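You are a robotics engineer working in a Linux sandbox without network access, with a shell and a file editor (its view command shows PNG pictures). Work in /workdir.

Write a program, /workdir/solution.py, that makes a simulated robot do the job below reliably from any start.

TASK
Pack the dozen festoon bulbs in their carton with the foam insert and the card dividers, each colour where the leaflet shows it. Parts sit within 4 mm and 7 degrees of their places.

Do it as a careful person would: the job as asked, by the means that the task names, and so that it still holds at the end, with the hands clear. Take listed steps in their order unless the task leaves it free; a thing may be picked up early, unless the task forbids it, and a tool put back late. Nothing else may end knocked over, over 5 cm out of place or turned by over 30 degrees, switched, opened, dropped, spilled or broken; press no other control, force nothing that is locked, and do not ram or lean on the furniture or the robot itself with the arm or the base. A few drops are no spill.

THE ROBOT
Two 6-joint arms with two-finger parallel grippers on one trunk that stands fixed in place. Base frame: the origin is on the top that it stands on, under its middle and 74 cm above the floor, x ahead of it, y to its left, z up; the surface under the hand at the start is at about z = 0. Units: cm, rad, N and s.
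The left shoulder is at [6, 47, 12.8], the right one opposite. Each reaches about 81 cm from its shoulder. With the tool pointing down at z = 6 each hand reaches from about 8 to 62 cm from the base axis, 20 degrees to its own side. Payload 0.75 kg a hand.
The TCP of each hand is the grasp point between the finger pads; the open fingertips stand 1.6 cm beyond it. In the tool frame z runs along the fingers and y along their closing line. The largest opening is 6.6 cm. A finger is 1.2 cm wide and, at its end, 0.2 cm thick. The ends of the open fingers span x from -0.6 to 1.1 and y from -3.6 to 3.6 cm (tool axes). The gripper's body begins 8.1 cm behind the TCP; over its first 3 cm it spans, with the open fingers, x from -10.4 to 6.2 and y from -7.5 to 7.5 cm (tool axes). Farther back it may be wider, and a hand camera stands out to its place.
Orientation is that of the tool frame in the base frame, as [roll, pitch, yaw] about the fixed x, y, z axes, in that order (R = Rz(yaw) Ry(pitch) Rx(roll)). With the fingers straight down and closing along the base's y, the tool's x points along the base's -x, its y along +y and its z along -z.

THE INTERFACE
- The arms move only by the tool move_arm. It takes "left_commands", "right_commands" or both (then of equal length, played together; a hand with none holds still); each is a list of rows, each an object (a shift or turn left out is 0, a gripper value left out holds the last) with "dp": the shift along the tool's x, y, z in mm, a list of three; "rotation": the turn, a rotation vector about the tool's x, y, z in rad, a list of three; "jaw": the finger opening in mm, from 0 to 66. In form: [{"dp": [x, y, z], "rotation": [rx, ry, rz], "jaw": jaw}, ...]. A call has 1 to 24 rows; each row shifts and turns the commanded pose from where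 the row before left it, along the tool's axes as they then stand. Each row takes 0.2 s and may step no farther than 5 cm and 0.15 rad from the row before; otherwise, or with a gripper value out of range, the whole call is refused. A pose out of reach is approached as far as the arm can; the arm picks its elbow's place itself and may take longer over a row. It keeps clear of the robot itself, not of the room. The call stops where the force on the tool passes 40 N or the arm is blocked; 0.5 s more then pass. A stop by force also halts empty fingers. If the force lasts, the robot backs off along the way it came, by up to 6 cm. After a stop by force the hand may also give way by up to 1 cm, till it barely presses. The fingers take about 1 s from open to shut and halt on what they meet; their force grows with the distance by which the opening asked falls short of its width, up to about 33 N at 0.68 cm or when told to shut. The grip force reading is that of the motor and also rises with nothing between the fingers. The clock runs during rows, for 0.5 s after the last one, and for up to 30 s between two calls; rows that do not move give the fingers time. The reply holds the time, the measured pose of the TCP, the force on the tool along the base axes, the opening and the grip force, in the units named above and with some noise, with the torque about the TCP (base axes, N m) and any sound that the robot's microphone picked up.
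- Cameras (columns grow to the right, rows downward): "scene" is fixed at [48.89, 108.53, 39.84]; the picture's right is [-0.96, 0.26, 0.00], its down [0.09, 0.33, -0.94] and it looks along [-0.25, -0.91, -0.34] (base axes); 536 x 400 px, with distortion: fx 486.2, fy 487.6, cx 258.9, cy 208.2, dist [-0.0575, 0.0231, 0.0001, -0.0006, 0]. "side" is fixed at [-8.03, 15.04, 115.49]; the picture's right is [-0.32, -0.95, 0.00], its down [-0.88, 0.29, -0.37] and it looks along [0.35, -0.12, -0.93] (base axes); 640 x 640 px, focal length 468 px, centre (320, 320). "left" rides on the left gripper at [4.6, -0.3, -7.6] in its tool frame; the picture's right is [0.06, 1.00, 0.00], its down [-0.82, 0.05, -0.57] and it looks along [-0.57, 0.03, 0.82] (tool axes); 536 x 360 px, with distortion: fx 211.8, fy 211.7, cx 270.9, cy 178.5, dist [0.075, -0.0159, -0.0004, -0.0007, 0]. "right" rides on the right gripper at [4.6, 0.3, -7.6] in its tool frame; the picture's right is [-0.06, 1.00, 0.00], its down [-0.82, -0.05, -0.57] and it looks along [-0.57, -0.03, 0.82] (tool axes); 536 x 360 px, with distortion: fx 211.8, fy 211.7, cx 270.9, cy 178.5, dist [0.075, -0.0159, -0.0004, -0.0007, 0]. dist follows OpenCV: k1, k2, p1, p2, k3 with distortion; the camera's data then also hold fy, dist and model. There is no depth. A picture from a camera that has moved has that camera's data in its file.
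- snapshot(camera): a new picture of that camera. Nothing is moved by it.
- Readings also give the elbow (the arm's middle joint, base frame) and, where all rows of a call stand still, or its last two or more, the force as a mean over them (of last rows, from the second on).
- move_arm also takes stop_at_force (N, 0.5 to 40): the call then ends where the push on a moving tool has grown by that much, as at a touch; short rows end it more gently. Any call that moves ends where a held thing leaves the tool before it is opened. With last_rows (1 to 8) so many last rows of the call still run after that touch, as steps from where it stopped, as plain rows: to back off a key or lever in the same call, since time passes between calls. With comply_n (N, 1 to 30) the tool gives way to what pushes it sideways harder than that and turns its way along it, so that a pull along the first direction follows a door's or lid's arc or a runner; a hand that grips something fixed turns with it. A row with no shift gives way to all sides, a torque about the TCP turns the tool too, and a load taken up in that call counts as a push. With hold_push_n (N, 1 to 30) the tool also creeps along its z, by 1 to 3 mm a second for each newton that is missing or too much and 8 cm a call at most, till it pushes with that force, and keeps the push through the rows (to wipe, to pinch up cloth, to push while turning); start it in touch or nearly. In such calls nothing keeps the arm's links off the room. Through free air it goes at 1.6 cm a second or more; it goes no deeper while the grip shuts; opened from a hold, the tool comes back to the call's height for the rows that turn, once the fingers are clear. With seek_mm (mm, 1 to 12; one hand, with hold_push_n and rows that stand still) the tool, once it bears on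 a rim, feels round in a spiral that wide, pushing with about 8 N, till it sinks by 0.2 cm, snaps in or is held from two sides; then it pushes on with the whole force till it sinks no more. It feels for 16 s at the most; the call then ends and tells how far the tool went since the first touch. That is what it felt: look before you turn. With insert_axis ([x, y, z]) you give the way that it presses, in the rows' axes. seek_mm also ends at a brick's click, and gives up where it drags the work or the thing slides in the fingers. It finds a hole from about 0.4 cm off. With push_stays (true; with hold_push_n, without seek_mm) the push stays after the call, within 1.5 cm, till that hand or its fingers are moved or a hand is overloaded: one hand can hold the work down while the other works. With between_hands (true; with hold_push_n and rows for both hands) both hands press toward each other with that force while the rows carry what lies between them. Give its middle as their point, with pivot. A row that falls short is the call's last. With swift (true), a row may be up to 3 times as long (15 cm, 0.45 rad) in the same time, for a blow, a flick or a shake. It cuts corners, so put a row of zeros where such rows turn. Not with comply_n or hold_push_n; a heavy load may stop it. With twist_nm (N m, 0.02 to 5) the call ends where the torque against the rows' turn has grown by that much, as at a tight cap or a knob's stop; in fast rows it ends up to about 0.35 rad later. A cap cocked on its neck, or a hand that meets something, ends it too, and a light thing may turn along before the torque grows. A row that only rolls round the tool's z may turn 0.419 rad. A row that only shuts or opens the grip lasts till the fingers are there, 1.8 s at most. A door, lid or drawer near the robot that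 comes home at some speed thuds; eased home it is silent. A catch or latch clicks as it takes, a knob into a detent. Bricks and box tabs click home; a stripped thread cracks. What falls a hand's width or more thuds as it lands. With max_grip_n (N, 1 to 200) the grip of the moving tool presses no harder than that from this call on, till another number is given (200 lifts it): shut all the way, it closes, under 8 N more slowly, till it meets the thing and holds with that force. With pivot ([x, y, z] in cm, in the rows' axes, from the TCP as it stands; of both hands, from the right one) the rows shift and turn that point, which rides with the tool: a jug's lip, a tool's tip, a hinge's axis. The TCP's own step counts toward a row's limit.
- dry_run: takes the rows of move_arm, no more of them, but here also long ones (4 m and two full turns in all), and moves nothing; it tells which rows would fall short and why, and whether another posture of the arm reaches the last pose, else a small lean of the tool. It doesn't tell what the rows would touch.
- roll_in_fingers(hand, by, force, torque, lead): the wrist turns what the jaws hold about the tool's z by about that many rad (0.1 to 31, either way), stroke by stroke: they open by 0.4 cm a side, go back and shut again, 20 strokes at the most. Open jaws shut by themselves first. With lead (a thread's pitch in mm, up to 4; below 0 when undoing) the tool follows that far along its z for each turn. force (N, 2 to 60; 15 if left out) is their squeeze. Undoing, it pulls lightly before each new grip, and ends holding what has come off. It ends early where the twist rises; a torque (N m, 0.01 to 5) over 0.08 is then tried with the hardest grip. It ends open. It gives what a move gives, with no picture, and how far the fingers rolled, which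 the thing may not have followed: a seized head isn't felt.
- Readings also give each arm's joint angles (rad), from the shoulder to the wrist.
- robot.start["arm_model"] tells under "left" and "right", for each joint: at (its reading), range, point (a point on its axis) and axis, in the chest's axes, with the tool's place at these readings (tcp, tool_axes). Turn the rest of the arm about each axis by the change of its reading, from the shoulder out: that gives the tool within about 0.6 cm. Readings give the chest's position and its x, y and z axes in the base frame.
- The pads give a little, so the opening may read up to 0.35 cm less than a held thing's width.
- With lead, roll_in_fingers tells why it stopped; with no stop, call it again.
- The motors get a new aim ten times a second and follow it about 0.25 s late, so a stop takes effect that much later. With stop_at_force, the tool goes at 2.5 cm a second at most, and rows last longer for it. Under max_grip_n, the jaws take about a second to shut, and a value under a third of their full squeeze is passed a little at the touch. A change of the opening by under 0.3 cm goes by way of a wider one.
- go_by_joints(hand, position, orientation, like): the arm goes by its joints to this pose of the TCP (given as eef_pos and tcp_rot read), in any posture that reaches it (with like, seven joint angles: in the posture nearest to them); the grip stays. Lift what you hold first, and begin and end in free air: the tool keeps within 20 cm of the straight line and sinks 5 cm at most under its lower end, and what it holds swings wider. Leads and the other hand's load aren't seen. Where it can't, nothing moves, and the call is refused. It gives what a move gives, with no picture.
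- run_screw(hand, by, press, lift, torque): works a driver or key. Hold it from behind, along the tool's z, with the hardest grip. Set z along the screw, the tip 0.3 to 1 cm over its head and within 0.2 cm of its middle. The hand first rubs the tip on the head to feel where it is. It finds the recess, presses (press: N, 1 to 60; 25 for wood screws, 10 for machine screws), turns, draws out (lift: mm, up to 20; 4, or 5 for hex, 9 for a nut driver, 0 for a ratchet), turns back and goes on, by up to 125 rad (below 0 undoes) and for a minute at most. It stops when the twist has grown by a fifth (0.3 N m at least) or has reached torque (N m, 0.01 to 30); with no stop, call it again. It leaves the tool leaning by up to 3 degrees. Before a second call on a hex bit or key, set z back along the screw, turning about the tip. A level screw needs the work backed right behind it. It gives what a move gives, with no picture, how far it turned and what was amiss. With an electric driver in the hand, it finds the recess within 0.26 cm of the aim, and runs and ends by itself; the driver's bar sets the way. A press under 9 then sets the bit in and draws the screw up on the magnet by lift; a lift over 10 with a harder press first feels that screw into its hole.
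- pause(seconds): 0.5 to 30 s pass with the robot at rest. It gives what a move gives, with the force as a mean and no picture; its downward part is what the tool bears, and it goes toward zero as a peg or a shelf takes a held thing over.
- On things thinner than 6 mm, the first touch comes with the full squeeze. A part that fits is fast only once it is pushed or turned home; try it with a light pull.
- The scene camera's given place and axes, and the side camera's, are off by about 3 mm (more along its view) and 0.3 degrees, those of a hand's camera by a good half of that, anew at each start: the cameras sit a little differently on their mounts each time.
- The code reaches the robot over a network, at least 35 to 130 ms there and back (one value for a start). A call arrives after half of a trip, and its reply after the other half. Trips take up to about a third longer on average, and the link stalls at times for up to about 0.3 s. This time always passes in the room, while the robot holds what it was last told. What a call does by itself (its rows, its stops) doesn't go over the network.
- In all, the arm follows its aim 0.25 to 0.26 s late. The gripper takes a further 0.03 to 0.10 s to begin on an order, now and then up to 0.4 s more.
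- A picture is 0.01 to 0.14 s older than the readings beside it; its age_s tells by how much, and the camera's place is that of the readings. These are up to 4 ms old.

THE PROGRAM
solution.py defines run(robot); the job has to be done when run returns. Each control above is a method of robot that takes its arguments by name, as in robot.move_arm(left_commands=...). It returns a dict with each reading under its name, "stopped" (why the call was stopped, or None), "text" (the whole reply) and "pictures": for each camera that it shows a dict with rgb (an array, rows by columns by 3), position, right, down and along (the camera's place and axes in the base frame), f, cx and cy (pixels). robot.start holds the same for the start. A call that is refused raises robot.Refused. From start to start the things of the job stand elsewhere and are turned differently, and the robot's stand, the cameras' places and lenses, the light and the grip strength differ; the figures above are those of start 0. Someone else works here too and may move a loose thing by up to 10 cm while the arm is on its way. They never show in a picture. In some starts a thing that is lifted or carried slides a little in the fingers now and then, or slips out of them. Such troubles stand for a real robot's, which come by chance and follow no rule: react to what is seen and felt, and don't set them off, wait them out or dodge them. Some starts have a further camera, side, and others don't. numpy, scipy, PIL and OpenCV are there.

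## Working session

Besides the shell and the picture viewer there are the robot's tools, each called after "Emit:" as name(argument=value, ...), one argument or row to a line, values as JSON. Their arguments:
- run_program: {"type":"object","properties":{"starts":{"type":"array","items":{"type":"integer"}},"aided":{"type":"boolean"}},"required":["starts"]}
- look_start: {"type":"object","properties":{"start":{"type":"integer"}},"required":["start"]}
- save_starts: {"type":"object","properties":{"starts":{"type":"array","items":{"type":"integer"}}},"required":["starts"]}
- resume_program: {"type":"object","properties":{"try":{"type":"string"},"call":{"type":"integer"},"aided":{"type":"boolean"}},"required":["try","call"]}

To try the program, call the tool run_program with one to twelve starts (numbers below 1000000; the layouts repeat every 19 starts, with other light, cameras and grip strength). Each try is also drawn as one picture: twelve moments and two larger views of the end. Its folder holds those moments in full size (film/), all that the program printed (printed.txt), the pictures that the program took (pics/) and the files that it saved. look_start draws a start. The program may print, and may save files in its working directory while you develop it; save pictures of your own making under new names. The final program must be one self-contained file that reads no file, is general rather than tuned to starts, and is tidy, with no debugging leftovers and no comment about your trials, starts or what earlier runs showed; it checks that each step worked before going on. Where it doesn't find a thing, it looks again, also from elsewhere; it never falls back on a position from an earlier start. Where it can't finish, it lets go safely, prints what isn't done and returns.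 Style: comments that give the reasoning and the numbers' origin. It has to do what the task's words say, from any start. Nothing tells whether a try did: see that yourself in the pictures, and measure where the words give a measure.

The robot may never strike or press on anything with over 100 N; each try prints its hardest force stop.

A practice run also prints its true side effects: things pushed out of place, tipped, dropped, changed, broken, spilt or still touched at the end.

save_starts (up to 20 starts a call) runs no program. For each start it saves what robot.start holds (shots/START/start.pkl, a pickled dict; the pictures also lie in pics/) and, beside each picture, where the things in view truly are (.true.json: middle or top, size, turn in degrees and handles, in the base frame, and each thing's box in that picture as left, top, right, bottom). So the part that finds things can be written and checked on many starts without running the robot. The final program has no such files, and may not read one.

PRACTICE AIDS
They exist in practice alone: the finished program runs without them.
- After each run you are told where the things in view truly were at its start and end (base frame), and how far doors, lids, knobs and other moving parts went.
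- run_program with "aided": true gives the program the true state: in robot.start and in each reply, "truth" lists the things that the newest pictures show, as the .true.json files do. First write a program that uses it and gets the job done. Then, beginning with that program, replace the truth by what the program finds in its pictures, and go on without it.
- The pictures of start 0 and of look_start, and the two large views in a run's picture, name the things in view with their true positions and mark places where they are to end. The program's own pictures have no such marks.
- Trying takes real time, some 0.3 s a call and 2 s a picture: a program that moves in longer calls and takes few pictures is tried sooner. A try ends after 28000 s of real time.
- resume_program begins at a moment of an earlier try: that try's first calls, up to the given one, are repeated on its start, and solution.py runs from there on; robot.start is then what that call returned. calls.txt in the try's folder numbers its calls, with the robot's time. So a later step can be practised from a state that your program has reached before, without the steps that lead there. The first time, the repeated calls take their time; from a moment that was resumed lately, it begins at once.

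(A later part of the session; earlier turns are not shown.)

View /tmp/o.png

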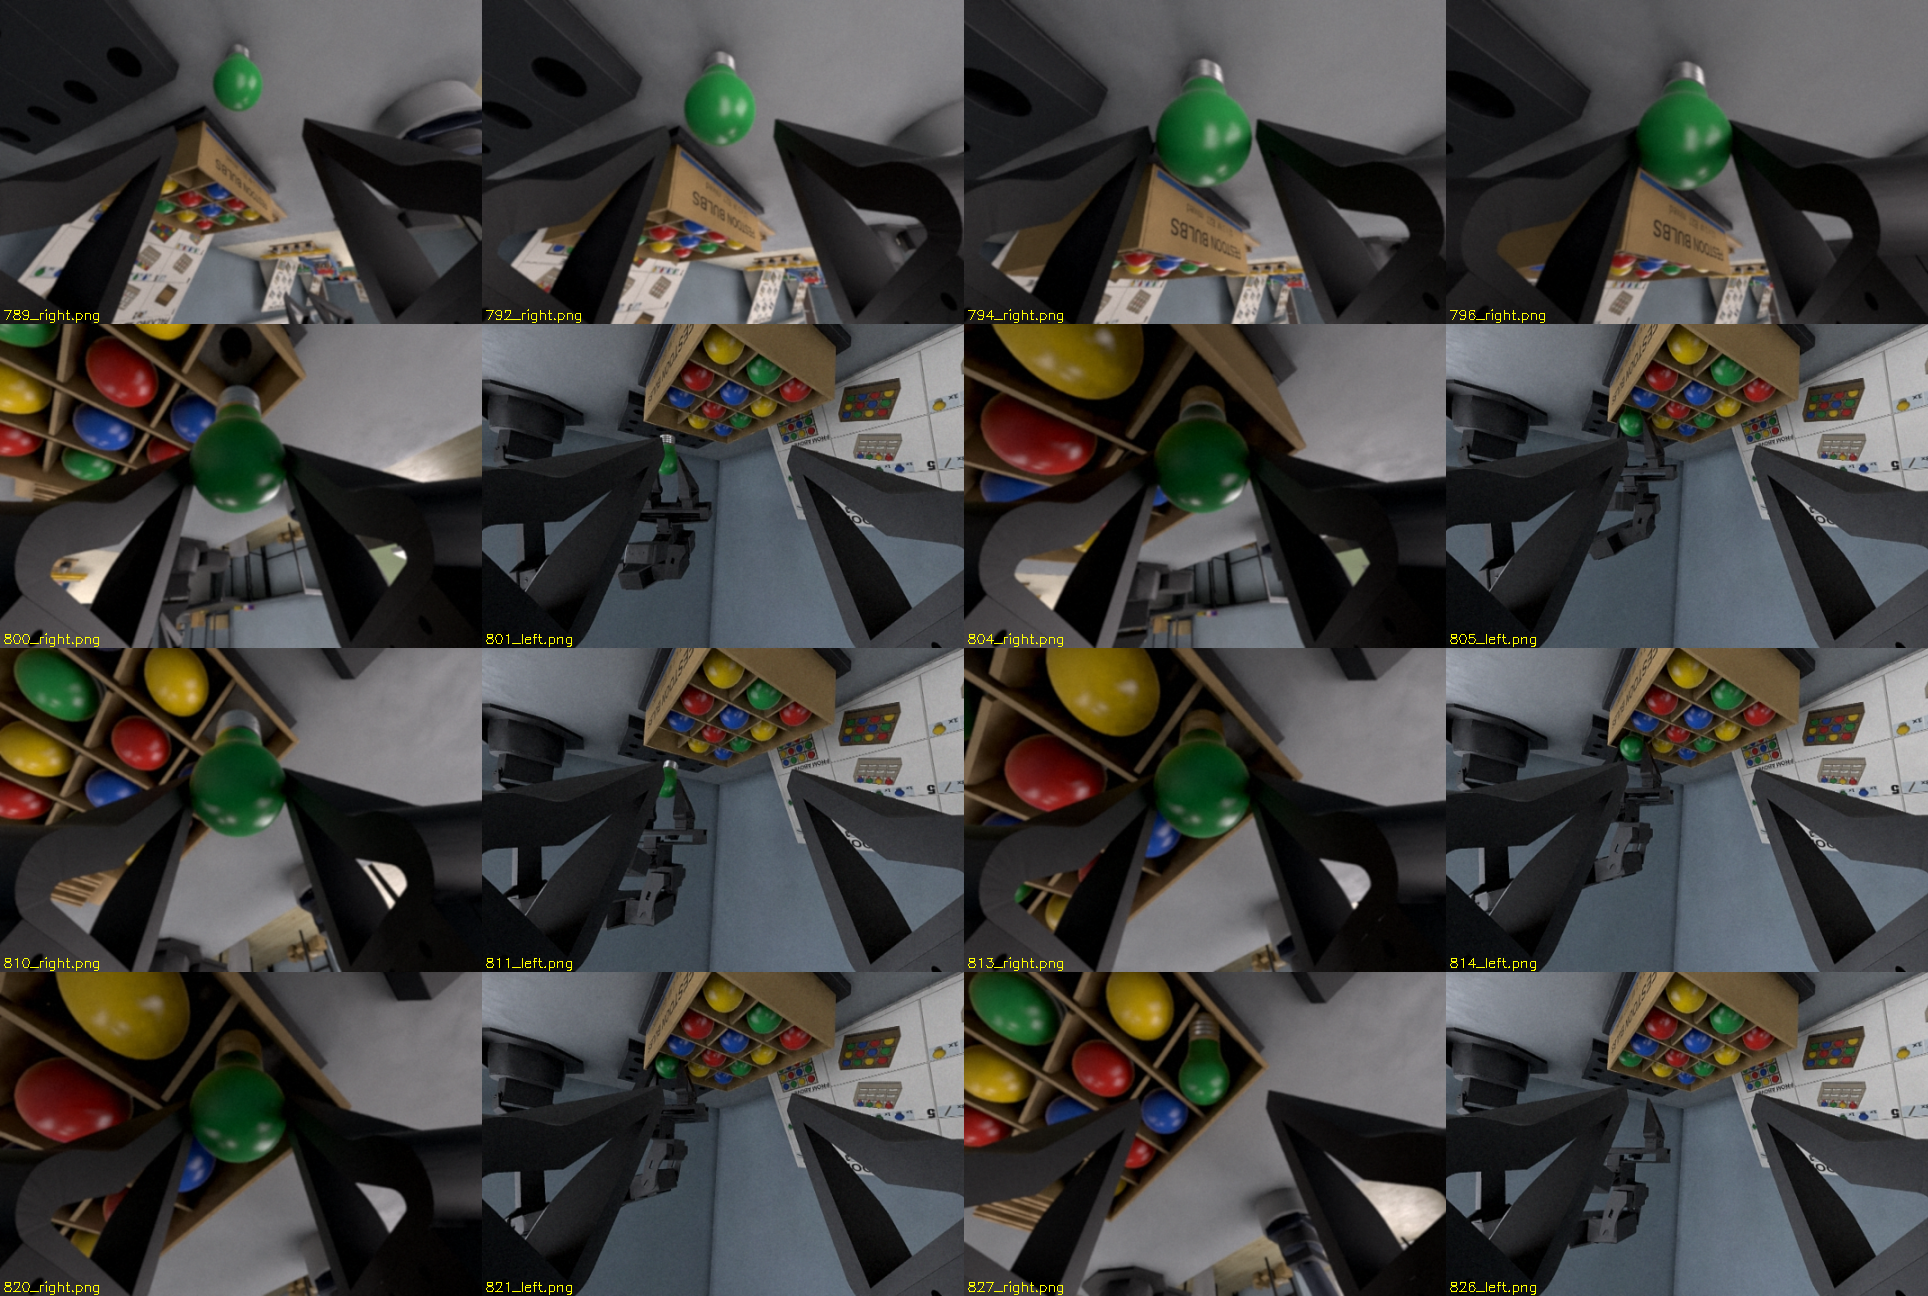

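```bash
cd /workdir; ls; cat src/70_job.py
```

```text
__pycache__
dev
pics
runs
shots
solution.py
src
start0
v


# ---------------------------------------------------------------------------
# The job, in the leaflet's order
# ---------------------------------------------------------------------------

FOAM_TOP = FLOOR + FOAM[2]
DIVIDER_TOP = FOAM_TOP + SHORT[2]
AJAR, CARD_DEPTH = 1.6, 2.0  # the opening that fits between racked dividers, and how deep one is gripped
# Ways to hold a bulb: how far from the globe's centre, its thickness there, the opening that goes round
# it, and how far (as a sine) the neck may point towards a pad. The last two are for one that lies awkwardly.
Hold = namedtuple("Hold", "along thickness opening slant")
SNUG, BY_CAP, WIDE = Hold(0, 2 * GLOBE, 5.5, 0.55), Hold(4, 2.6, 3.5, 0.2), Hold(0, 2 * GLOBE, OPEN, 0.8)
LOOSE = 4.75  # the opening that just lets go of a globe
BERTH = 11  # the controller keeps the open hand 4 cm off the arm's base, whose radius is 7


def card_grip(top, lean):
    return grip_at(top, tool_axes(0, lean), CARD_DEPTH)


# The grips for passing a short divider on. So leant apart, the hands' camera housings keep 4 cm between them.
END_FOR_END = frame(axes=rot(Z * np.pi))
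GIVING, TAKING = card_grip(SHORT * Z - 7.8 * X, 1.0), END_FOR_END @ card_grip(SHORT * Z, 0.55)


def globe_grip(centre, heading, lean, roll):
    """A shallow grip: the pads spread towards their roots, so a globe that slides goes deeper."""
    return grip_at(centre, tool_axes(heading, lean) @ rot(X * roll), 0.7)


def leeway(arm, pose, hold):
    """How far a grip may be moved away from the arm's base. Where both fingers are equally far
    from it, their edges can pinch the globe well beside its middle."""
    even = hold is SNUG and abs(unit(arm.outward(pose[:3, 3])) @ pose[:3, 1]) < 0.08
    return 2.8 if even else (hold.opening - hold.thickness) / 2 - 0.25


class Job(Hands):
    def __init__(self, robot):
        super().__init__(robot)
        self.tried = []  # the tool's poses at which bulbs were to be gripped
        self.packed = {}  # the cell of each bulb that was seen to be home

    def overview(self, heading):
        """Pictures of the carton and the rack from all cameras, with the hands turned inwards by about the heading."""
        for arm in self.arms:
            side = np.sign(arm.shoulder[1])
            options = itertools.product(-side * np.array([heading, heading + 0.3]), (0.55, 0.4, 0.7, 0.25), (38, 33))
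            self.look_at(arm, apply(self.bench.pose(), 9 * side * Y), options)
        return [self.picture(name) for name in self.fixed + ["left", "right"]]

    def find_bench(self):
        """Find the carton with its rack, tray and leaflet, and calibrate both arms on them."""
        views = [self.picture(name, self.robot.start) for name in self.fixed + ["left", "right"]]
        self.spot_bench(views)
        fresh = self.belief.mean.copy(), self.belief.cov.copy()

        def trial(order):
            for view in order:
                if view.camera.parent:
                    self.spot_hand(view)
                self.fit([view], self.landmarks())
            return min(self.fit([view], self.landmarks()).get(self.carton, 0) for view in order if view.camera.parent)

        for heading in (0.9, 0.5, 1.3):
            views = self.overview(heading)
            self.spot_bench(views)
            if self.best_of(functools.partial(trial, order) for order in (views, views[::-1])) > 0.55:
                self.spot_leaflet(views)
                return True
            self.belief.mean, self.belief.cov = (array.copy() for array in fresh)
        raise Trouble("the carton was not found")

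    def find_chart(self):
        """Read the colours off the leaflet until two views agree, since a bulb may stand before it."""
        arm, readings = self.right, []
        options = [(heading, lean, way) for way in (27, 33) for lean in (0.3, 0.1, 0.5) for heading in (0.7, 0.2, 1.1)]
        for pose in self.viewpoints(arm, apply(self.leaflet.pose(), CHART), options):
            self.travel(arm, pose)
            view = self.picture(arm.name)
            self.fit([view], self.landmarks())
            self.spot_bulbs(view)
            chart = self.read_chart(view)
            if chart in readings:
                return chart
            if chart:
                readings.append(chart)
            else:
                self.spot_leaflet([view] + [self.picture(name) for name in self.fixed + ["left"]])
        raise Trouble("the leaflet could not be read")

    def choose(self, arm, part, grips, goals, opening):
        """The first of the grips (in the part's frame), and a goal for it, that the arm can make."""
        gap = self.clearance(arm, (part, arm.other))
        for room, grip, goal in itertools.product((0.5, 0.05), grips, goals):
            poses = [raised(pose, height) @ grip for pose in (part.pose(), goal) for height in (0, CARRY - pose[2, 3])]
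            if self.workable(arm, gap, poses, opening) > room:
                return grip, goal, poses
        return None

    # The foam

    def find_foam(self):
        arm, bench = self.left, self.bench.pose()
        views = [self.picture(name) for name in self.fixed]
        for search in (None, [5, 48, 0], [-5, 60, 0], [20, 40, 0]):
            self.spot_foam(views)
            target = self.foam.pose()[:3, 3] if search is None else apply(bench, search)
            options = itertools.product((0, -0.6, 0.6), (0.1, 0.3, -0.2, 0.5), [30 if search is None else 38])
            self.look_at(arm, target, options)
            view = self.picture(arm.name)
            for evidence in (views, [view]):
                self.spot_foam(evidence)
                if self.fit([view], self.landmarks()).get(self.foam, 0) > 0.75:
                    return
            views = [self.picture(name) for name in self.fixed]
        self.forget(self.foam)
        raise Trouble("the foam insert was not found")

    def pack_foam(self):
        arm, foam = self.left, self.foam
        if not arm.held:
            if foam not in self.things:
                self.find_foam()
            grips = [grip_at([a * PITCH, b * PITCH, FOAM[2]], tool_axes(heading), 1.1)
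                     for b in (0, -1, 1) for a in (0, -1, 1) for heading in (-np.pi / 2, np.pi / 2)]
            goals = [self.carton.pose() @ frame(FLOOR * Z, rot(Z * turn)) for turn in (-np.pi / 2, np.pi / 2)]
            plan = self.choose(arm, foam, grips, goals, 4.8)
            if not plan:
                raise Trouble("the foam insert is out of reach")
            self.site.put(self.carton, plan[1], FIXED)
            self.watch(arm, 1.3, plan[2])
            self.take(arm, foam, plan[0], 5.5, 1.1, flat(0.1, 0.01))
        # It has only 0.19 cm of play to each wall. So it goes in tilted: one corner enters well
        # inside, then moves out to its two walls, which leaves nearly twice the play for the rest.
        a, b, _ = np.sign(apply(inv(self.site.pose()), arm.shoulder))
        corner, tilt, rim = np.array([a, b, 0, 0, 0, 0]), np.array([0, 0, 0, -0.07 * b, 0.052 * a, 0]), RIM - FLOOR
        self.travel(arm, self.aim(arm, rim + 2.2, tilt - 0.3 * corner))
        self.track(arm)
        self.hold(arm, rim + 0.65, 0.2, tilt - 0.3 * corner)
        self.track(arm)
        self.hold(arm, rim + 0.55, 0.12, tilt + 0.08 * corner)
        through = self.sink(arm, self.aim(arm, rim - 0.7, tilt + 0.1 * corner)) and self.sink(arm, self.aim(arm, rim - 2))
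        self.track(arm)
        if not through or self.proud(foam) > rim - 0.8:
            raise Trouble("the foam insert caught on the carton's rim")
        if self.sink(arm, self.aim(arm, 0.6)):
            self.track(arm)
            self.hold(arm, 0.5, 0.1)
            self.sink(arm, self.aim(arm, 0))
        self.let_go(arm, 4.8)
        self.check_seat(foam, [flat(0.12, 0.008), [0.15, 0.15, 0.8, 0.06, 0.06, 0.01]], 0.4)
        return True

    # The dividers

    def slot(self, index):
        """Where a divider belongs: two long ones in the foam's grooves, three short ones across them."""
        middle = self.carton.pose() @ frame((inv(self.carton.pose()) @ self.foam.pose())[:3, 3] * X)
        if index < 2:
            return middle @ frame([(0.5 - index) * PITCH, 0, FOAM_TOP - GROOVE_DEPTH], rot(-Z * np.pi / 2))
        return middle @ frame([0, (index - 3) * PITCH, FOAM_TOP])

    def find_card(self, index):
        """Look for a divider that has left the fingers, in and round its slots in the rack and the carton."""
        card, views = self.cards[index], self.overview(0.9)[-2:]
        self.things.append(card)
        for pose in (self.rack.pose() @ frame([0, RACK_Y[index], RACK_FLOOR]), self.slot(index)):
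            card.put(self.bench, pose, FIXED)
            if self.refit(views, card, [[0.2, 0.05, 0.05, 0.03, 0.005, 0.005], [0.8, 0.5, 0.8, 0.3, 0.08, 0.05]]) > 0.55:
                return
        self.forget(card)
        raise Trouble(f"the {card.name} was not found")

    def take_card(self, index):
        """Take a divider with a hand that also reaches its slot. Failing that, the left hand takes
        it by one end, to hold it out over the carton for the right one."""
        card, long = self.cards[index], index < 2
        if card not in self.things:
            self.find_card(index)
        # The fingers go between the slots, where there is room for them in the carton.
        tops = [[-a * PITCH, 0, LONG[2]] for a in (0.5, 1.5)] if long else [SHORT * Z]
        grips = [card_grip(top, lean) for top in tops for lean in (0.3, 0.45, 0.55)]
        ways = [(arm, grips, self.carton, self.slot(index)) for arm in self.arms]
        if not long:
            held_out = self.carton.pose() @ frame([-3, 2, CARRY + 1], rot(-Z * np.pi / 2))
            ways.append((self.left, [GIVING], self.bench, held_out))
        for arm, grips, ground, goal in ways:
            plan = self.choose(arm, card, grips, [goal], AJAR)
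            if plan:
                self.site.put(ground, goal, FIXED)
                self.watch(arm, 0.8 if long or ground is self.bench else 1.3, plan[2])
                self.take(arm, card, plan[0], AJAR, CARD_DEPTH, [0.05, 0.03, 0, 0.01, 0, 0])
                return
        raise Trouble(f"the {card.name} is out of reach")

    def hand_over(self, index):
        card, arm = self.cards[index], self.right
        if card is self.left.held:
            self.travel(self.left, self.aim(self.left, 0))
            self.track(self.left)
            self.take(arm, card, TAKING, AJAR + 0.6, CARD_DEPTH, [0.05, 0.03, 0.03, 0, 0.01, 0.01])
        self.site.put(self.carton, self.slot(index) @ END_FOR_END, FIXED)
        arm.gripped_at = self.aim(arm, 0)  # if it has to be left somewhere, then there and not in the air
        self.watch(arm, 1.3, [arm.pose(), arm.gripped_at])

    def pack_card(self, index):
        card = self.cards[index]
        if card.parent not in self.arms:
            self.take_card(index)
        if self.site.parent is self.bench:
            self.hand_over(index)
        arm = card.parent
        seat = (inv(self.carton.pose()) @ self.site.pose())[2, 3]
        mouth = (FOAM_TOP if index < 2 else DIVIDER_TOP) - seat
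        # Askew by 0.25 rad, its ends pass the rim with 0.45 cm or more to spare, instead of 0.19.
        askew = max(([0, 0, 0, 0, 0, turn] for turn in (-0.25, 0.25)), key=lambda twist: arm.solve(self.aim(arm, 0, twist))[2])
        self.travel(arm, self.aim(arm, CARRY - seat, askew))
        self.track(arm)
        self.hold(arm, RIM + 0.6 - seat, 0.2, askew)
        if not self.sink(arm, self.aim(arm, max(mouth + 0.65, RIM - 2 - seat), askew)):
            raise Trouble(f"the {card.name} caught on the carton's rim")
        self.hold(arm, mouth + 0.65, 0.2)
        self.track(arm)
        self.hold(arm, mouth + 0.35, 0.1)
        self.sink(arm, self.aim(arm, 0))
        self.track(arm)
        if self.proud(card) > 0.6 * mouth:
            raise Trouble(f"the {card.name} did not enter its slot")
        self.let_go(arm, AJAR)
        for part in [self.foam] + self.cards[:index]:  # they may have been pushed about within their play
            self.belief.doubt(part.slot, [0.04, 0.04, 0, 0, 0, 0.002])
        self.check_seat(card, [[0.12, 0.08, 0.02, 0.02, 0.001, 0.006], [0.2, 0.2, 0.8, 0.05, 0.06, 0.01]], 0.45)
        return True

    # The bulbs

    def survey(self, wanted):
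        """Look round with the right hand until loose bulbs of all these colours are known."""
        arm, bench = self.right, self.bench.pose()

        def missing():
            return Counter(wanted) - Counter(bulb.shape.colour for bulb in self.loose_bulbs())

        def covered(camera):
            return self.sees(view, unseen, 2, camera) & (norm(unseen - camera[:3, 3], axis=1) < 37)

        if not missing():
            return
        self.travel(self.left, self.left.pose(None, self.left.home))
        unseen = apply(bench, np.mgrid[-36:WALL_AHEAD:3, WALL_RIGHT + 3:28:3, 4:5].reshape(3, -1).T)
        unseen = np.r_[unseen, unseen]  # each place gets two chances
        gap = self.clearance(arm)
        poses = [bench @ frame([x, y, 22], tool_axes(heading, lean)) for x, y, heading, lean in itertools.product(
            range(-24, 25, 8), range(-44, 9, 13), (-0.8, 0, 1.57), (0, 0.35))]
        poses = [pose for pose in poses if self.workable(arm, gap, [pose], OPEN) > 3]
        for _ in range(16):
            view = self.picture(arm.name)
            self.fit([view], self.landmarks())
            self.spot_bulbs(view)
            if not missing():
                return
            seen = np.flatnonzero(covered(view.camera.pose()))
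            unseen = np.delete(unseen, seen[np.unique(unseen[seen], axis=0, return_index=True)[1]], axis=0)
            self.travel(arm, poses.pop(np.argmax([covered(pose @ arm.mount).sum() for pose in poses])))

    def look_down_on(self, point):
        headings = self.right.bearing(point) + np.array([0, -0.3, 0.3])
        self.look_at(self.right, point, [(heading, lean, 21) for lean in (0.05, 0.2, 0.35, 0.5, -0.2) for heading in headings])

    def strain(self, arm, pose):
        """A small penalty for a twisted wrist, in cm of room."""
        return abs(arm.solve(pose)) @ [0, 0, 0, 0.15, 0, 0.05]

    def bulb_grips(self, arm, bulb, tilts, hold):
        """Poses that grip the bulb, for all headings and these leans and rolls, each with its merit."""
        gap, place = self.clearance(arm, (bulb, arm.other)), bulb.pose() @ frame(-hold.along * Z)
        out = unit(arm.outward(place[:3, 3]))
        for heading, (lean, roll) in itertools.product(arm.bearing(place[:3, 3]) + np.arange(24) * np.pi / 12, tilts):
            pose = globe_grip(place[:3, 3], heading, lean, roll)
            cap = -place[:3, 2] @ pose[:3, :3]
            # The pads stay off the neck, and the bulb's other end does not point up into the hand.
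            if abs(cap[1]) > hold.slant or (cap[2] if hold.along else -cap[2]) > 0.3:
< truncated lines 296-321 >
...[2]
        return None

    def in_cell(self, cell):
        place = apply(self.foam.pose(), cell)
        return [bulb for bulb in self.loose_bulbs() if norm((bulb.pose()[:3, 3] - place)[:2]) < PITCH / 2]

    def turned_for_cell(self, arm, grip, cell, margin=1.0):
        """The bulb's pose in its cell, or None, and how far above that the fingers have to let go.
        They fit beside it only along a diagonal, and only until the cap is about 1 cm in its hole.
        The hole's play lets it tip by 0.05 rad, which takes a finger 0.3 cm away from a high wall."""
        gap, options = self.clearance(arm, (*self.in_cell(cell), self.foam, arm.other)), [(np.inf, None, np.inf)]
        for diagonal, tip in itertools.product(np.arange(1, 8, 2) * np.pi / 4, (0, -0.05, 0.05)):
            axes = rot(Z * diagonal) @ rot(Y * tip) @ rot(-Z * np.arctan2(grip[1, 1], grip[0, 1]))
            goal = self.foam.pose() @ frame(cell, axes) @ frame(STEM * Z)
            for height in (3.3, 2.2, 2.0, 1.9, 1.8, 1.7, 1.6):
                if self.workable(arm, gap, [raised(goal, height) @ grip], LOOSE, margin) < 0.5 * margin - 0.4:
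                    break
                if height < FOAM[2]:
                    options.append((height + 3 * abs(tip) + self.strain(arm, goal @ grip), goal, height))
        return min(options, key=lambda option: option[0])[1:]

    def turned_for_table(self, arm, bulb, grip, tilt):
        """A pose, standing or lying, in which the bulb can be left where the right hand reaches it well, or None."""
        gap, bench = self.clearance(arm, (bulb, arm.other)), self.bench.pose()
        spots = apply(bench, np.mgrid[-24:WALL_AHEAD - 8:3, WALL_RIGHT + 10:10:3, 1:2].reshape(3, -1).T)
        free = np.min([thing.shape.distance(apply(inv(thing.pose()), spots))
                       for thing in self.things if thing not in (self.bench, bulb)], axis=0) - (4.5 if tilt == 0 else 6.5)
        to_wall = apply(inv(bench), spots)[:, 1] - WALL_RIGHT
        merit = np.minimum(free, 4.5) + 0.2 * np.minimum(to_wall, 25) - 0.2 * abs(norm(self.right.outward(spots), axis=1) - 38)
        axes = bulb.pose()[:3, :3]
        axes = rot(unit(np.cross(Z, axes[:, 2])) * (tilt - angle_between(Z, axes[:, 2]))) @ axes
        for spot in spots[free > 0][np.argsort(-merit[free > 0])][:90:2]:
            goals = [frame(np.r_[spot[:2], GLOBE if tilt else STEM], rot(Z * turn) @ axes) for turn in np.arange(12) * np.pi / 6]
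            # A lying bulb is easiest to stand up if its cap points away from the shoulder.
            for goal in sorted(goals, key=lambda goal: self.strain(arm, goal @ grip) + goal[:3, 2] @ unit(self.right.outward(spot))):
                if (self.workable(arm, gap, [raised(goal, height) @ grip for height in (2, CARRY)], OPEN) > 1.9
                        and arm.allows(arm.solve(goal @ grip)) and arm.berth(goal @ grip) > BERTH + 3):
                    return goal
        return None

    def take_bulb(self, bulbs, cell=None):
        """Take the handiest of these bulbs. One that lies, or that cannot be gripped as the cell needs
        it, is bound for a free place on the table first: standing if that can be done, else lying."""
        plain = list(itertools.product((0.2, 0.35, 0.5, 0.65), [0]))
        rolled = list(itertools.product((-0.2, 0.05, 0.2, 0.35, 0.5, 0.65, 0.8), (0, -0.1, 0.1, -0.2, 0.2)))
        any_way = list(itertools.product(0.15 * np.arange(-6, 7), 0.15 * np.arange(-3, 4)))
        standing = [bulb for bulb in bulbs if bulb.pose()[2, 2] > 0.97]

        def plans(arm, bulbs, tilts, hold=SNUG):
            grips = sorted((grip for bulb in bulbs for grip in self.bulb_grips(arm, bulb, tilts, hold)), key=lambda grip: -grip[0])
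            poses = ((bulb, self.permitted(arm, bulb, pose, hold)) for _, bulb, pose in grips[:60])
            return ((bulb, inv(bulb.pose()) @ pose) for bulb, pose in poses if pose is not None)

        def options():
            arm = self.right
            for tilts, drop, margin in ((plain, 1.75, 1), (rolled, 1.95, 1), (rolled, 2.25, 0.8)) if cell else ():
                tilts = [tilt for tilt in tilts if self.turned_for_cell(arm, globe_grip(0 * Z, 0, *tilt), cell, margin)[1] < drop]
                for bulb, grip in plans(arm, standing, tilts):
                    yield arm, bulb, SNUG, grip, self.foam, self.turned_for_cell(arm, grip, cell, margin)[0]
            for (tilt, hold), arm in itertools.product([(0, SNUG), (LYING, SNUG), (LYING, BY_CAP), (LYING, WIDE)], self.arms[::-1]):
                for bulb, grip in itertools.islice(plans(arm, set(bulbs) - set(standing) if tilt else bulbs, any_way, hold), 12):
                    yield arm, bulb, hold, grip, self.bench, self.turned_for_table(arm, bulb, grip, tilt)

        for arm, bulb, hold, grip, ground, goal in options():
            if goal is not None:
                bulb.shape.thickness = hold.thickness
                self.site.put(ground, goal, FIXED)
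                self.tried.append(bulb.pose() @ grip)
                self.watch(arm, 1.0, [raised(pose, height) @ grip for pose in (bulb.pose(), goal) for height in (0, 10)])
                self.take(arm, bulb, grip, hold.opening, 3.0, [0.3] * 3 + ([0] * 3 if bulb in standing else [0.02, 0.02, 0.1]))
                return arm
        # From afar it may have been seen a few centimetres off, so the search starts anew from close by.
        self.look_down_on(bulbs[0].pose()[:3, 3])
        for bulb in bulbs:
            self.forget(bulb)
        raise Trouble(f"the {bulbs[0].name} is out of reach")

    def set_down(self, arm):
        bulb, tilts = arm.held, (0, LYING) if self.site.pose()[2, 2] > 0.9 else (LYING,)
        goals = (self.turned_for_table(arm, bulb, inv(bulb.pose()) @ arm.pose(), tilt) for tilt in tilts)
        goal = next((goal for goal in goals if goal is not None), None)
        if goal is None:
            self.put_back(arm)
            return
        self.site.put(self.bench, goal, FIXED)
        self.travel(arm, self.aim(arm, CARRY))
        self.hold(arm, 1.5, 0.3)
        if self.track(arm) < 0.15:  # else it has turned between the pads, and needs a new plan
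            self.hold(arm, 0.6, 0.2)
            self.sink(arm, self.aim(arm, -0.1))
            self.let_go(arm, bulb.shape.thickness + 1)

    def check_bulb(self, bulb, cell):
        """Whether it is home. If not, it counts as loose, wherever it is seen."""
        self.site.put(self.foam, self.foam.pose() @ frame(cell + STEM * Z), FIXED)
        try:
            self.check_seat(bulb, [[0.2, 0.2, 0.1, 0, 0, 0], [0.5, 0.5, 1.5, 0, 0, 0]], 0.7)
        except Trouble as trouble:
            print(f"Looking again: {trouble}.")
            self.forget(bulb)
            self.spot_bulbs(self.picture(self.right.name))
            return False
        bulb.put(self.carton, bulb.pose(), FIXED)
        self.packed[bulb] = cell
        return True

    def pack_bulb(self, colours, cell):
        """Put a bulb of the first of the colours that are still wanted into this cell."""
        arm = next((arm for arm in self.arms if arm.held), None)
        if not arm:
            self.survey(colours)
            for bulb in self.in_cell(cell):  # it slipped in, or was not seen to be home
                self.look_down_on(bulb.pose()[:3, 3])
                if bulb.shape.colour == colours[0] and self.check_bulb(bulb, cell):
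                    return True
            strays = [bulb for bulb in self.loose_bulbs() if self.in_carton(bulb.pose()[:3, 3])]
            bulbs = strays[:1] or [bulb for bulb in self.loose_bulbs() if bulb.shape.colour == colours[0]]
            if not bulbs:
                raise Trouble(f"no {COLOURS[colours[0]]} bulb was found")
            arm = self.take_bulb(bulbs, cell if bulbs[0].shape.colour == colours[0] else None)
        bulb = arm.held
        plans = (self.turned_for_cell(arm, inv(bulb.pose()) @ arm.pose(), cell, margin) for margin in (1, 0.6))
        goal, height = next((plan for plan in plans if plan[0] is not None), (None, None))
        if goal is None or self.site.parent is self.bench:
            self.set_down(arm)
            return False
        self.site.put(self.foam, goal, FIXED)
        self.travel(arm, arm.leant(self.aim(arm, CARRY - FLOOR)))
        # If it has turned between the pads, the plan is made anew.
        if self.track(arm) > 0.06:
            return False
        self.hold(arm, FOAM[2] + 0.7, 0.25)
        if self.track(arm) > 0.15:
            return False
        self.hold(arm, FOAM[2] + 0.3, 0.08)
        self.sink(arm, self.aim(arm, height))
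        self.track(arm, turns=False)  # the cap is out of sight now
        if self.proud(bulb) > max(FOAM[2] - 0.2, height + 0.3):
            raise Trouble(f"the {bulb.name} did not enter its hole")
        self.let_go(arm, LOOSE)  # it slides down the rest of the hole
        return self.check_bulb(bulb, cell)

    # The last touch and the last look

    def centre(self):
        """Fingers that let go in a cell brush its sides. That draws the foam and the carton towards the right
        shoulder, each by its 0.1 cm of play. With the carton nudged across its nest, the two cancel."""
        arm, carton = self.right, self.carton.pose()
        # The corner comes between the fingers. So leant, only their tips touch, too low to tip the carton.
        corner = carton @ frame(4.5 * Z - CARTON_OUT, tool_axes(np.pi / 4, 0.42)) @ frame([0.5 - PAD_X, 0, -TIP_Z])
        # The way across is 0.3 cm; as much again allows for the arm's give.
        before, beyond = (frame(carton[:3, :3] @ unit(X + Y) * (AJAR / 2 + way)) @ corner for way in (-1.5, 0.6))
        self.travel(arm, raised(before, 8))
        self.fit([self.picture(arm.name)], self.landmarks())
        arm.jaws(AJAR)
        arm.steer(before, fingertips(AJAR), 0.15)
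        self.belief.doubt(self.carton.slot, flat(0.2, 0.005))
        for pose in (beyond, before):
            arm.slide(pose, 0.3, free=False)
        return True

    def globe_offsets(self):
        """How far each packed globe that is seen from above is from its hole's axis: x + iy in the carton's axes."""
        def place(bulb):
            return (inv(self.carton.pose()) @ bulb.pose())[:2, 3] @ [1, 1j]

        def hole(bulb):
            return PITCH * (np.round(place(bulb) / PITCH - 0.5j) + 0.5j)

        arm, seen = self.right, set()
        for bulb in self.packed:
            bulb.put(self.carton, self.carton.pose() @ frame([hole(bulb).real, hole(bulb).imag, FLOOR + STEM]), flat(0.4, 0))
        self.travel(self.left, self.left.pose(None, self.left.home))
        for x, y in itertools.product((-3.5, 3), (-6.5, 6)):  # each view shows at least the four cells round its aim
            self.look_down_on(apply(self.carton.pose(), [x, y, STEM]))
            view = self.picture(arm.name)
            self.belief.doubt(arm.rest, 5 * arm.REST)  # from so close, the picture tells more than the joints
            self.refit([view], self.carton, [flat(0.1, 0.005)])
            seen |= {bulb for bulb in self.packed if self.fit([view], [bulb]).get(bulb, 0) >= FOUND}
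        if len(seen) <= len(self.packed) / 2:
            raise Trouble("the packed bulbs are not to be seen")
        # The foam is hidden, so its grid is shifted, turned and scaled onto all but the two worst globes.
        grid, places = np.array([[hole(bulb), 1] for bulb in seen]), np.array([place(bulb) for bulb in seen])
        best = np.arange(len(seen))
        for _ in range(2):
            offsets = places - grid @ np.linalg.lstsq(grid[best], places[best], rcond=None)[0]
            best = np.argsort(abs(offsets))[:-2]
        return dict(zip(seen, offsets))

    def straighten(self, bulb, offset):
        """Draw a leaning bulb upright, with the shut fingers on its top."""
        arm, top = self.right, bulb.pose()[:3, 3] + GLOBE * Z
        axes = arm.leant(frame(top + 7 * Z, tool_axes(arm.bearing(top), 0.2)))[:3, :3]
        touch = frame(top, axes) @ frame([-PAD_X - 0.5, 0, -TIP_Z])  # with the fingertips' lower edge
        self.travel(arm, raised(touch, 4))
        self.fit([self.picture(arm.name)], self.landmarks(*self.packed))
        arm.jaws(0)
        arm.steer(raised(touch, 0.5), fingertips(0), 0.12)
        self.sink(arm, raised(touch, -0.3))  # that presses with about 6 N
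        # It rocks on its cap's tip, 7.8 cm below the top; the globe is 4.3 cm above the hole's middle.
        way = -7.8 / 4.3 * self.carton.pose()[:3, :2] @ [offset.real, offset.imag]
        arm.slide(frame(way) @ raised(touch, -0.3), 0.3, free=False)
        self.rise(arm)

    def inspect(self):
        """Whether all packed bulbs stand upright in their cells. If not, one of them is put right."""
        offsets = self.globe_offsets()
        worst = max(self.packed, key=lambda bulb: abs(offsets.get(bulb, np.inf)))
        # A bulb can come to rest against its hole's edge, leaning by 7 to 11 degrees. Its globe is
        # then 0.5 cm or more off, an upright one's under 0.3.
        if worst not in offsets:  # someone may have moved it
            self.forget(worst)
            self.persist(self.pack_bulb, [worst.shape.colour], self.packed.pop(worst))
        elif abs(offsets[worst]) > 0.37:
            self.straighten(worst, offsets[worst])
        else:
            return True
        return False

    def steps(self, chart):
        """What there is to pack, each with the method that does it and its details."""
        yield "the foam insert", self.pack_foam
        for index, card in enumerate(self.cards):
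            yield f"a {card.name}", self.pack_card, index
        for index, (row, column) in enumerate(itertools.product((1, 0, -1), (1.5, 0.5, -0.5, -1.5))):
            side = np.sign((inv(self.bench.pose()) @ self.foam.pose())[1, 0])  # the foam may lie either way round
            yield f"a {COLOURS[chart[index]]} bulb", self.pack_bulb, chart[index:], [side * column * PITCH, -side * row * PITCH, 0]

    def park(self):
        for arm in self.arms:
            self.travel(arm, arm.pose(None, arm.home))
        return True


def run(robot):
    job, undone = Job(robot), []
    chart = job.persist(job.find_bench, tries=2) and job.persist(job.find_chart, tries=3)
    for what, *step in job.steps(chart) if chart else ():
        # A missing bulb does not hold up the others, but nothing goes in on top of a missing foam or divider.
        if undone and "bulb" not in undone[0] or not job.persist(*step):
            undone.append(what)
    if not chart:
        print("Nothing is packed.")
    elif undone:
        print(f"Not packed: {', '.join(undone)}.")
    else:
        job.persist(job.centre, tries=1)
        upright = job.persist(job.inspect) and len(job.packed) == len(chart)
        print("The carton is packed." if upright else "Not all bulbs are seen to stand upright in their cells.")
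    if not job.persist(job.park, tries=3):
        print("The hands could not be taken clear.")
```

```bash
cd /workdir; cat src/60_hands.py; ls runs | tail -15; cat dev/m.py
```

```text
# ---------------------------------------------------------------------------
# Taking a part, lowering it into its place and letting go
# ---------------------------------------------------------------------------

CARRY = RIM + 2  # the height of a carried part's lowest point


def grip_at(point, axes, reach):
    """The tool's pose when this point lies between the pads, `reach` behind the fingertips."""
    return frame(point, axes) @ frame([-PAD_X, 0, reach - TIP_Z])


def backed(pose, way):
    return pose @ frame(-way * Z)


def stops_round(arm, pose):
    """Where the hand stops as it comes down to grip at this pose, and as it lifts."""
    return [arm.leant(stop) for stop in (backed(pose, 10), backed(pose, 4), pose, raised(pose, 4), raised(pose, CARRY))]


def fingertips(opening):
    return np.array([[PAD_X, side * opening / 2, TIP_Z] for side in (-1, 1)])


class Hands(Scene):
    def __init__(self, robot):
        super().__init__(robot)
        self.site = Thing(self.belief, "site")  # where the held part is to end

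    def workable(self, arm, gap, poses, opening, margin=1.0):
        """The least gap at these poses; below 0 also if one is out of reach."""
        least = np.inf
        for joints in map(arm.solve, poses):
            least = min(least, gap(joints, opening) if arm.allows(joints, margin) else -9)
            if least < -0.5:
                break
        return least

    def watch(self, worker, heading, poses):
        """Put the idle hand where its camera looks into the carton, clear of the other hand's poses.
        A hand's own camera sees a card only edge on, and a bulb nearly from above."""
        arm, stops = worker.other, [worker.solve(pose) for pose in poses]
        headings = np.sign(worker.shoulder[1]) * (heading + np.array([0, 0.2, -0.2, 0.4, 0.7]))
        options = [(heading, lean, way) for way in (34, 39, 46) for heading in headings for lean in (0.85, 0.7)]
        pose = next(self.viewpoints(arm, apply(self.bench.pose(), 7 * Z), options, stops), arm.pose(None, arm.home))
        if norm(arm.miss(pose, [0 * Z, 9 * X])) > 2:
            self.travel(arm, pose)

    def take(self, arm, part, grip, opening, depth, doubts):
        """Grip a part, whose near side lies `depth` behind the fingertips, and lift it.
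        It is looked at again at each stop, as someone may move it; the doubts are in the room's axes."""
        handed = part is arm.other.held
        self.travel(arm, stops_round(arm, part.pose() @ grip)[0])
        for way in (depth + 0.8, 0, 0):
            view = self.picture(arm.name)
            if way and part in self.bulbs:
                self.spot_bulbs(view)
            share = part in self.things and self.refit([view], part, [doubts], frame(axes=part.pose()[:3, :3].T))
            if share < (0.7 if part is self.foam else FOUND) and not handed:
                self.forget(part)
                raise Trouble(f"the {part.name} is not where it was")
            pose = part.pose() @ grip
            if way and self.workable(arm, self.clearance(arm, [part]), stops_round(arm, pose), opening, 0.5) < -0.3:
                raise Trouble(f"there is no room to grip the {part.name}")
            with contextlib.suppress(OutOfReach):
                arm.steer(arm.leant(backed(pose, way)), fingertips(opening), 0.2 if way else 0.11)
            if norm(arm.miss(arm.leant(backed(pose, way)), fingertips(opening)), axis=1).max() > 0.6:
                raise Trouble(f"the fingers did not get round the {part.name}")
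            if way:
                arm.jaws(opening)
        # Glass and foam are held firmly enough by well under the full 33 N.
        arm.jaws(0, 14 if part in self.bulbs else 20)
        if handed and not arm.grips(part):
            raise Trouble(f"the {arm.name} hand missed the {part.name}")
        part.put(arm, part.pose(), FIXED)
        arm.held, arm.gripped_at = part, arm.pose()
        if handed:
            arm.other.held = None
            arm.other.jaws(opening)
            arm.other.slide(backed(arm.other.pose(), 7))
        self.check_hold(arm)
        self.refit([self.picture(arm.name)], part, [[0.07, 0.1, 0.07, 0.02, 0.005, 0.015]], inv(part.pose()) @ arm.pose())
        self.rise(arm)
        self.check_hold(arm)

    def check_hold(self, arm):
        part = arm.held
        if not arm.grips(part):
            arm.held = None
            self.forget(part)
            raise Trouble(f"the {part.name} is not between the fingers")

    def rise(self, arm):
        """Straight up, slowly at first, until the fingers and what they hold are above the carton.
        An empty hand goes 3 cm farther, to see what it has let go."""
        balls = np.r_[arm.balls(arm.joints)[13:], arm.load(arm.joints)]
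        start, way = arm.pose(), CARRY + (0.3 if arm.held else 3.3) - (balls[:, 2] - balls[:, 3]).min()
        for height, pace in ((min(way - 1, 4), 1), (way, 1.8)):
            if height > 1:
                arm.slide(arm.leant(raised(start, height)), pace, free=height == way)

    def track(self, arm, turns=True):
        """Look at the held part, which may have slid between the pads. Tells how far it has turned."""
        self.check_hold(arm)
        part, before = arm.held, arm.held.pose()
        views, slid = [self.picture(hand.name) for hand in (arm, arm.other)], [0.4, 0.02, 0.6, 0.02, 0.1, 0.02]

        def refit(*doubts):
            pads = inv(part.pose()) @ arm.pose() @ frame([PAD_X, 0, 0.6])
            return self.refit(views, part, np.array(doubts) * [1, 1, 1, turns, turns, turns], pads)

        def swung(angle):
            self.belief.mean[part.slot][3:] = angle * arm.pose()[:3, 1] @ part.pose()[:3, :3]
            # Points count here, not shares: a neck that is turned out of sight misses none.
            return (refit(slid) > FOUND) * part.met / 200

        if refit([0.02, 0.01, 0.02, 0.003, 0.004, 0.003], slid) < 0.5 and turns and part in self.bulbs:
            part.put(arm, part.pose(), FIXED)  # a globe can swing farther than edges are followed
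            self.best_of(functools.partial(swung, angle) for angle in (0, -0.4, 0.4, -0.8, 0.8, -1.2, 1.2))
            part.put(arm, part.pose(), FIXED)
        return angle_between(before[:3, 2], part.pose()[:3, 2])

    def aim(self, arm, height, twist=FIXED):
        """The tool's pose that holds the part at this height above its site, moved by the twist."""
        return raised(self.site.pose() @ small_move(twist), height) @ inv(arm.held.pose()) @ arm.pose()

    def hold(self, arm, height, tolerance, twist=FIXED):
        feet = apply(inv(arm.pose()) @ arm.held.pose(), arm.held.shape.feet)
        arm.steer(self.aim(arm, height, twist), feet, tolerance)

    def sink(self, arm, pose):
        """Go down in short steps, and stop where the hand stays 0.7 cm behind: it then presses
        with about 15 N. Tells whether it got there."""
        start = arm.pose()
        change = six_of(inv(start) @ pose)
        count = int(norm(change[:3]) / 0.55) + 1
        for share in np.arange(1, count + 1) / count:
            step = start @ small_move(share * change)
            arm.slide(step, free=False)
            if arm.pose()[2, 3] - step[2, 3] > 0.7:
                arm.slide(raised(arm.pose(), -0.1), free=False)
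                return False
        return True

    def proud(self, part):
        """By how much the part's highest foot is above its site."""
        return apply(inv(self.site.pose()) @ part.pose(), part.shape.feet)[:, 2].max() - part.shape.feet[0][2]

    def let_go(self, arm, opening):
        part, arm.held = arm.held, None
        part.put(self.bench, self.site.pose(), FIXED)
        arm.jaws(opening)
        self.rise(arm)
        arm.jaws(OPEN)
        self.belief.doubt(self.carton.slot, [0.03, 0.03, 0, 0, 0, 0.002])  # its nest has some play

    def check_seat(self, part, doubts, play):
        """Look whether the part is on its site; from then on it counts as part of the carton."""
        part.put(self.bench, self.site.pose(), FIXED)
        if self.refit([self.picture(arm.name) for arm in self.arms], part, doubts) < FOUND:
            self.forget(part)
            raise Trouble(f"the {part.name} is not to be seen in its place")
        off = inv(self.site.pose()) @ part.pose()
        if self.proud(part) > 0.35 or norm(off[:2, 3]) > play or norm(six_of(off)[3:]) > 0.1:
            raise Trouble(f"the {part.name} is not home")
        part.hang_on(self.carton)

    def put_back(self, arm):
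        """Leave the held part where it was taken."""
        part = arm.held
        self.travel(arm, arm.leant(raised(arm.gripped_at, CARRY)))
        arm.steer(arm.leant(raised(arm.gripped_at, 4.5)), fingertips(0), 0.15)
        self.sink(arm, arm.gripped_at)
        self.site.put(self.bench, arm.gripped_at @ part.on_parent(), FIXED)
        self.let_go(arm, part.shape.thickness + 0.6)
        self.forget(part)

    def recover(self, unload=False):
        """After a step that failed, bring both hands into free air, with or without what they hold."""
        for arm in self.arms:
            if arm.held:
                arm.send([STILL] * 5)  # empty fingers need a second to shut
                with contextlib.suppress(Trouble):
                    self.check_hold(arm)
            if not arm.held and arm.opening < OPEN - 0.5:
                arm.jaws(arm.opening + 0.5)
            with contextlib.suppress(OutOfReach):  # the next way is planned from wherever it got
                self.rise(arm)
            if arm.held and unload:
                self.put_back(arm)
            if not arm.held and arm.opening < OPEN - 0.2:
                arm.jaws(OPEN)

    def persist(self, step, *details, tries=15):
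        """Repeat a step until it gives a result. Every fifth try begins with a new grip."""
        for count in range(tries):
            try:
                self.recover(unload=count % 5 == 0)
                result = step(*details)
                if result:
                    return result
            except (Trouble, self.robot.Refused, ValueError, cv2.error) as trouble:  # the last two: nothing to fit on
                print(f"Trying again: {trouble}.")
        return None
035_start224
035_start225
035_start228
035_start229
036_start235
036_start236
036_start237
036_start238
036_start239
036_start240
036_start241
036_start242
036_start243
036_start245
036_start246
# montage: m.py out cols scale files...
import sys,cv2,numpy as np,os
def montage(ims,cols,sc=1,labels=None):
    ims=[cv2.resize(i,None,fx=sc,fy=sc,interpolation=cv2.INTER_CUBIC if sc>1 else cv2.INTER_AREA) for i in ims]
    if labels:
        for i,l in zip(ims,labels): cv2.putText(i,str(l),(3,i.shape[0]-5),0,0.45,(0,255,255),1)
    h=max(i.shape[0] for i in ims);w=max(i.shape[1] for i in ims)
    ims=[cv2.copyMakeBorder(i,0,h-i.shape[0],0,w-i.shape[1],0) for i in ims]
    while len(ims)%cols: ims.append(np.zeros_like(ims[0]))
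    return np.vstack([np.hstack(ims[i:i+cols]) for i in range(0,len(ims),cols)])
if __name__=='__main__':
    fs=sys.argv[4:]
    cv2.imwrite(sys.argv[1],montage([cv2.imread(f) for f in fs],int(sys.argv[2]),float(sys.argv[3]),[os.path.basename(f) for f in fs]))
```

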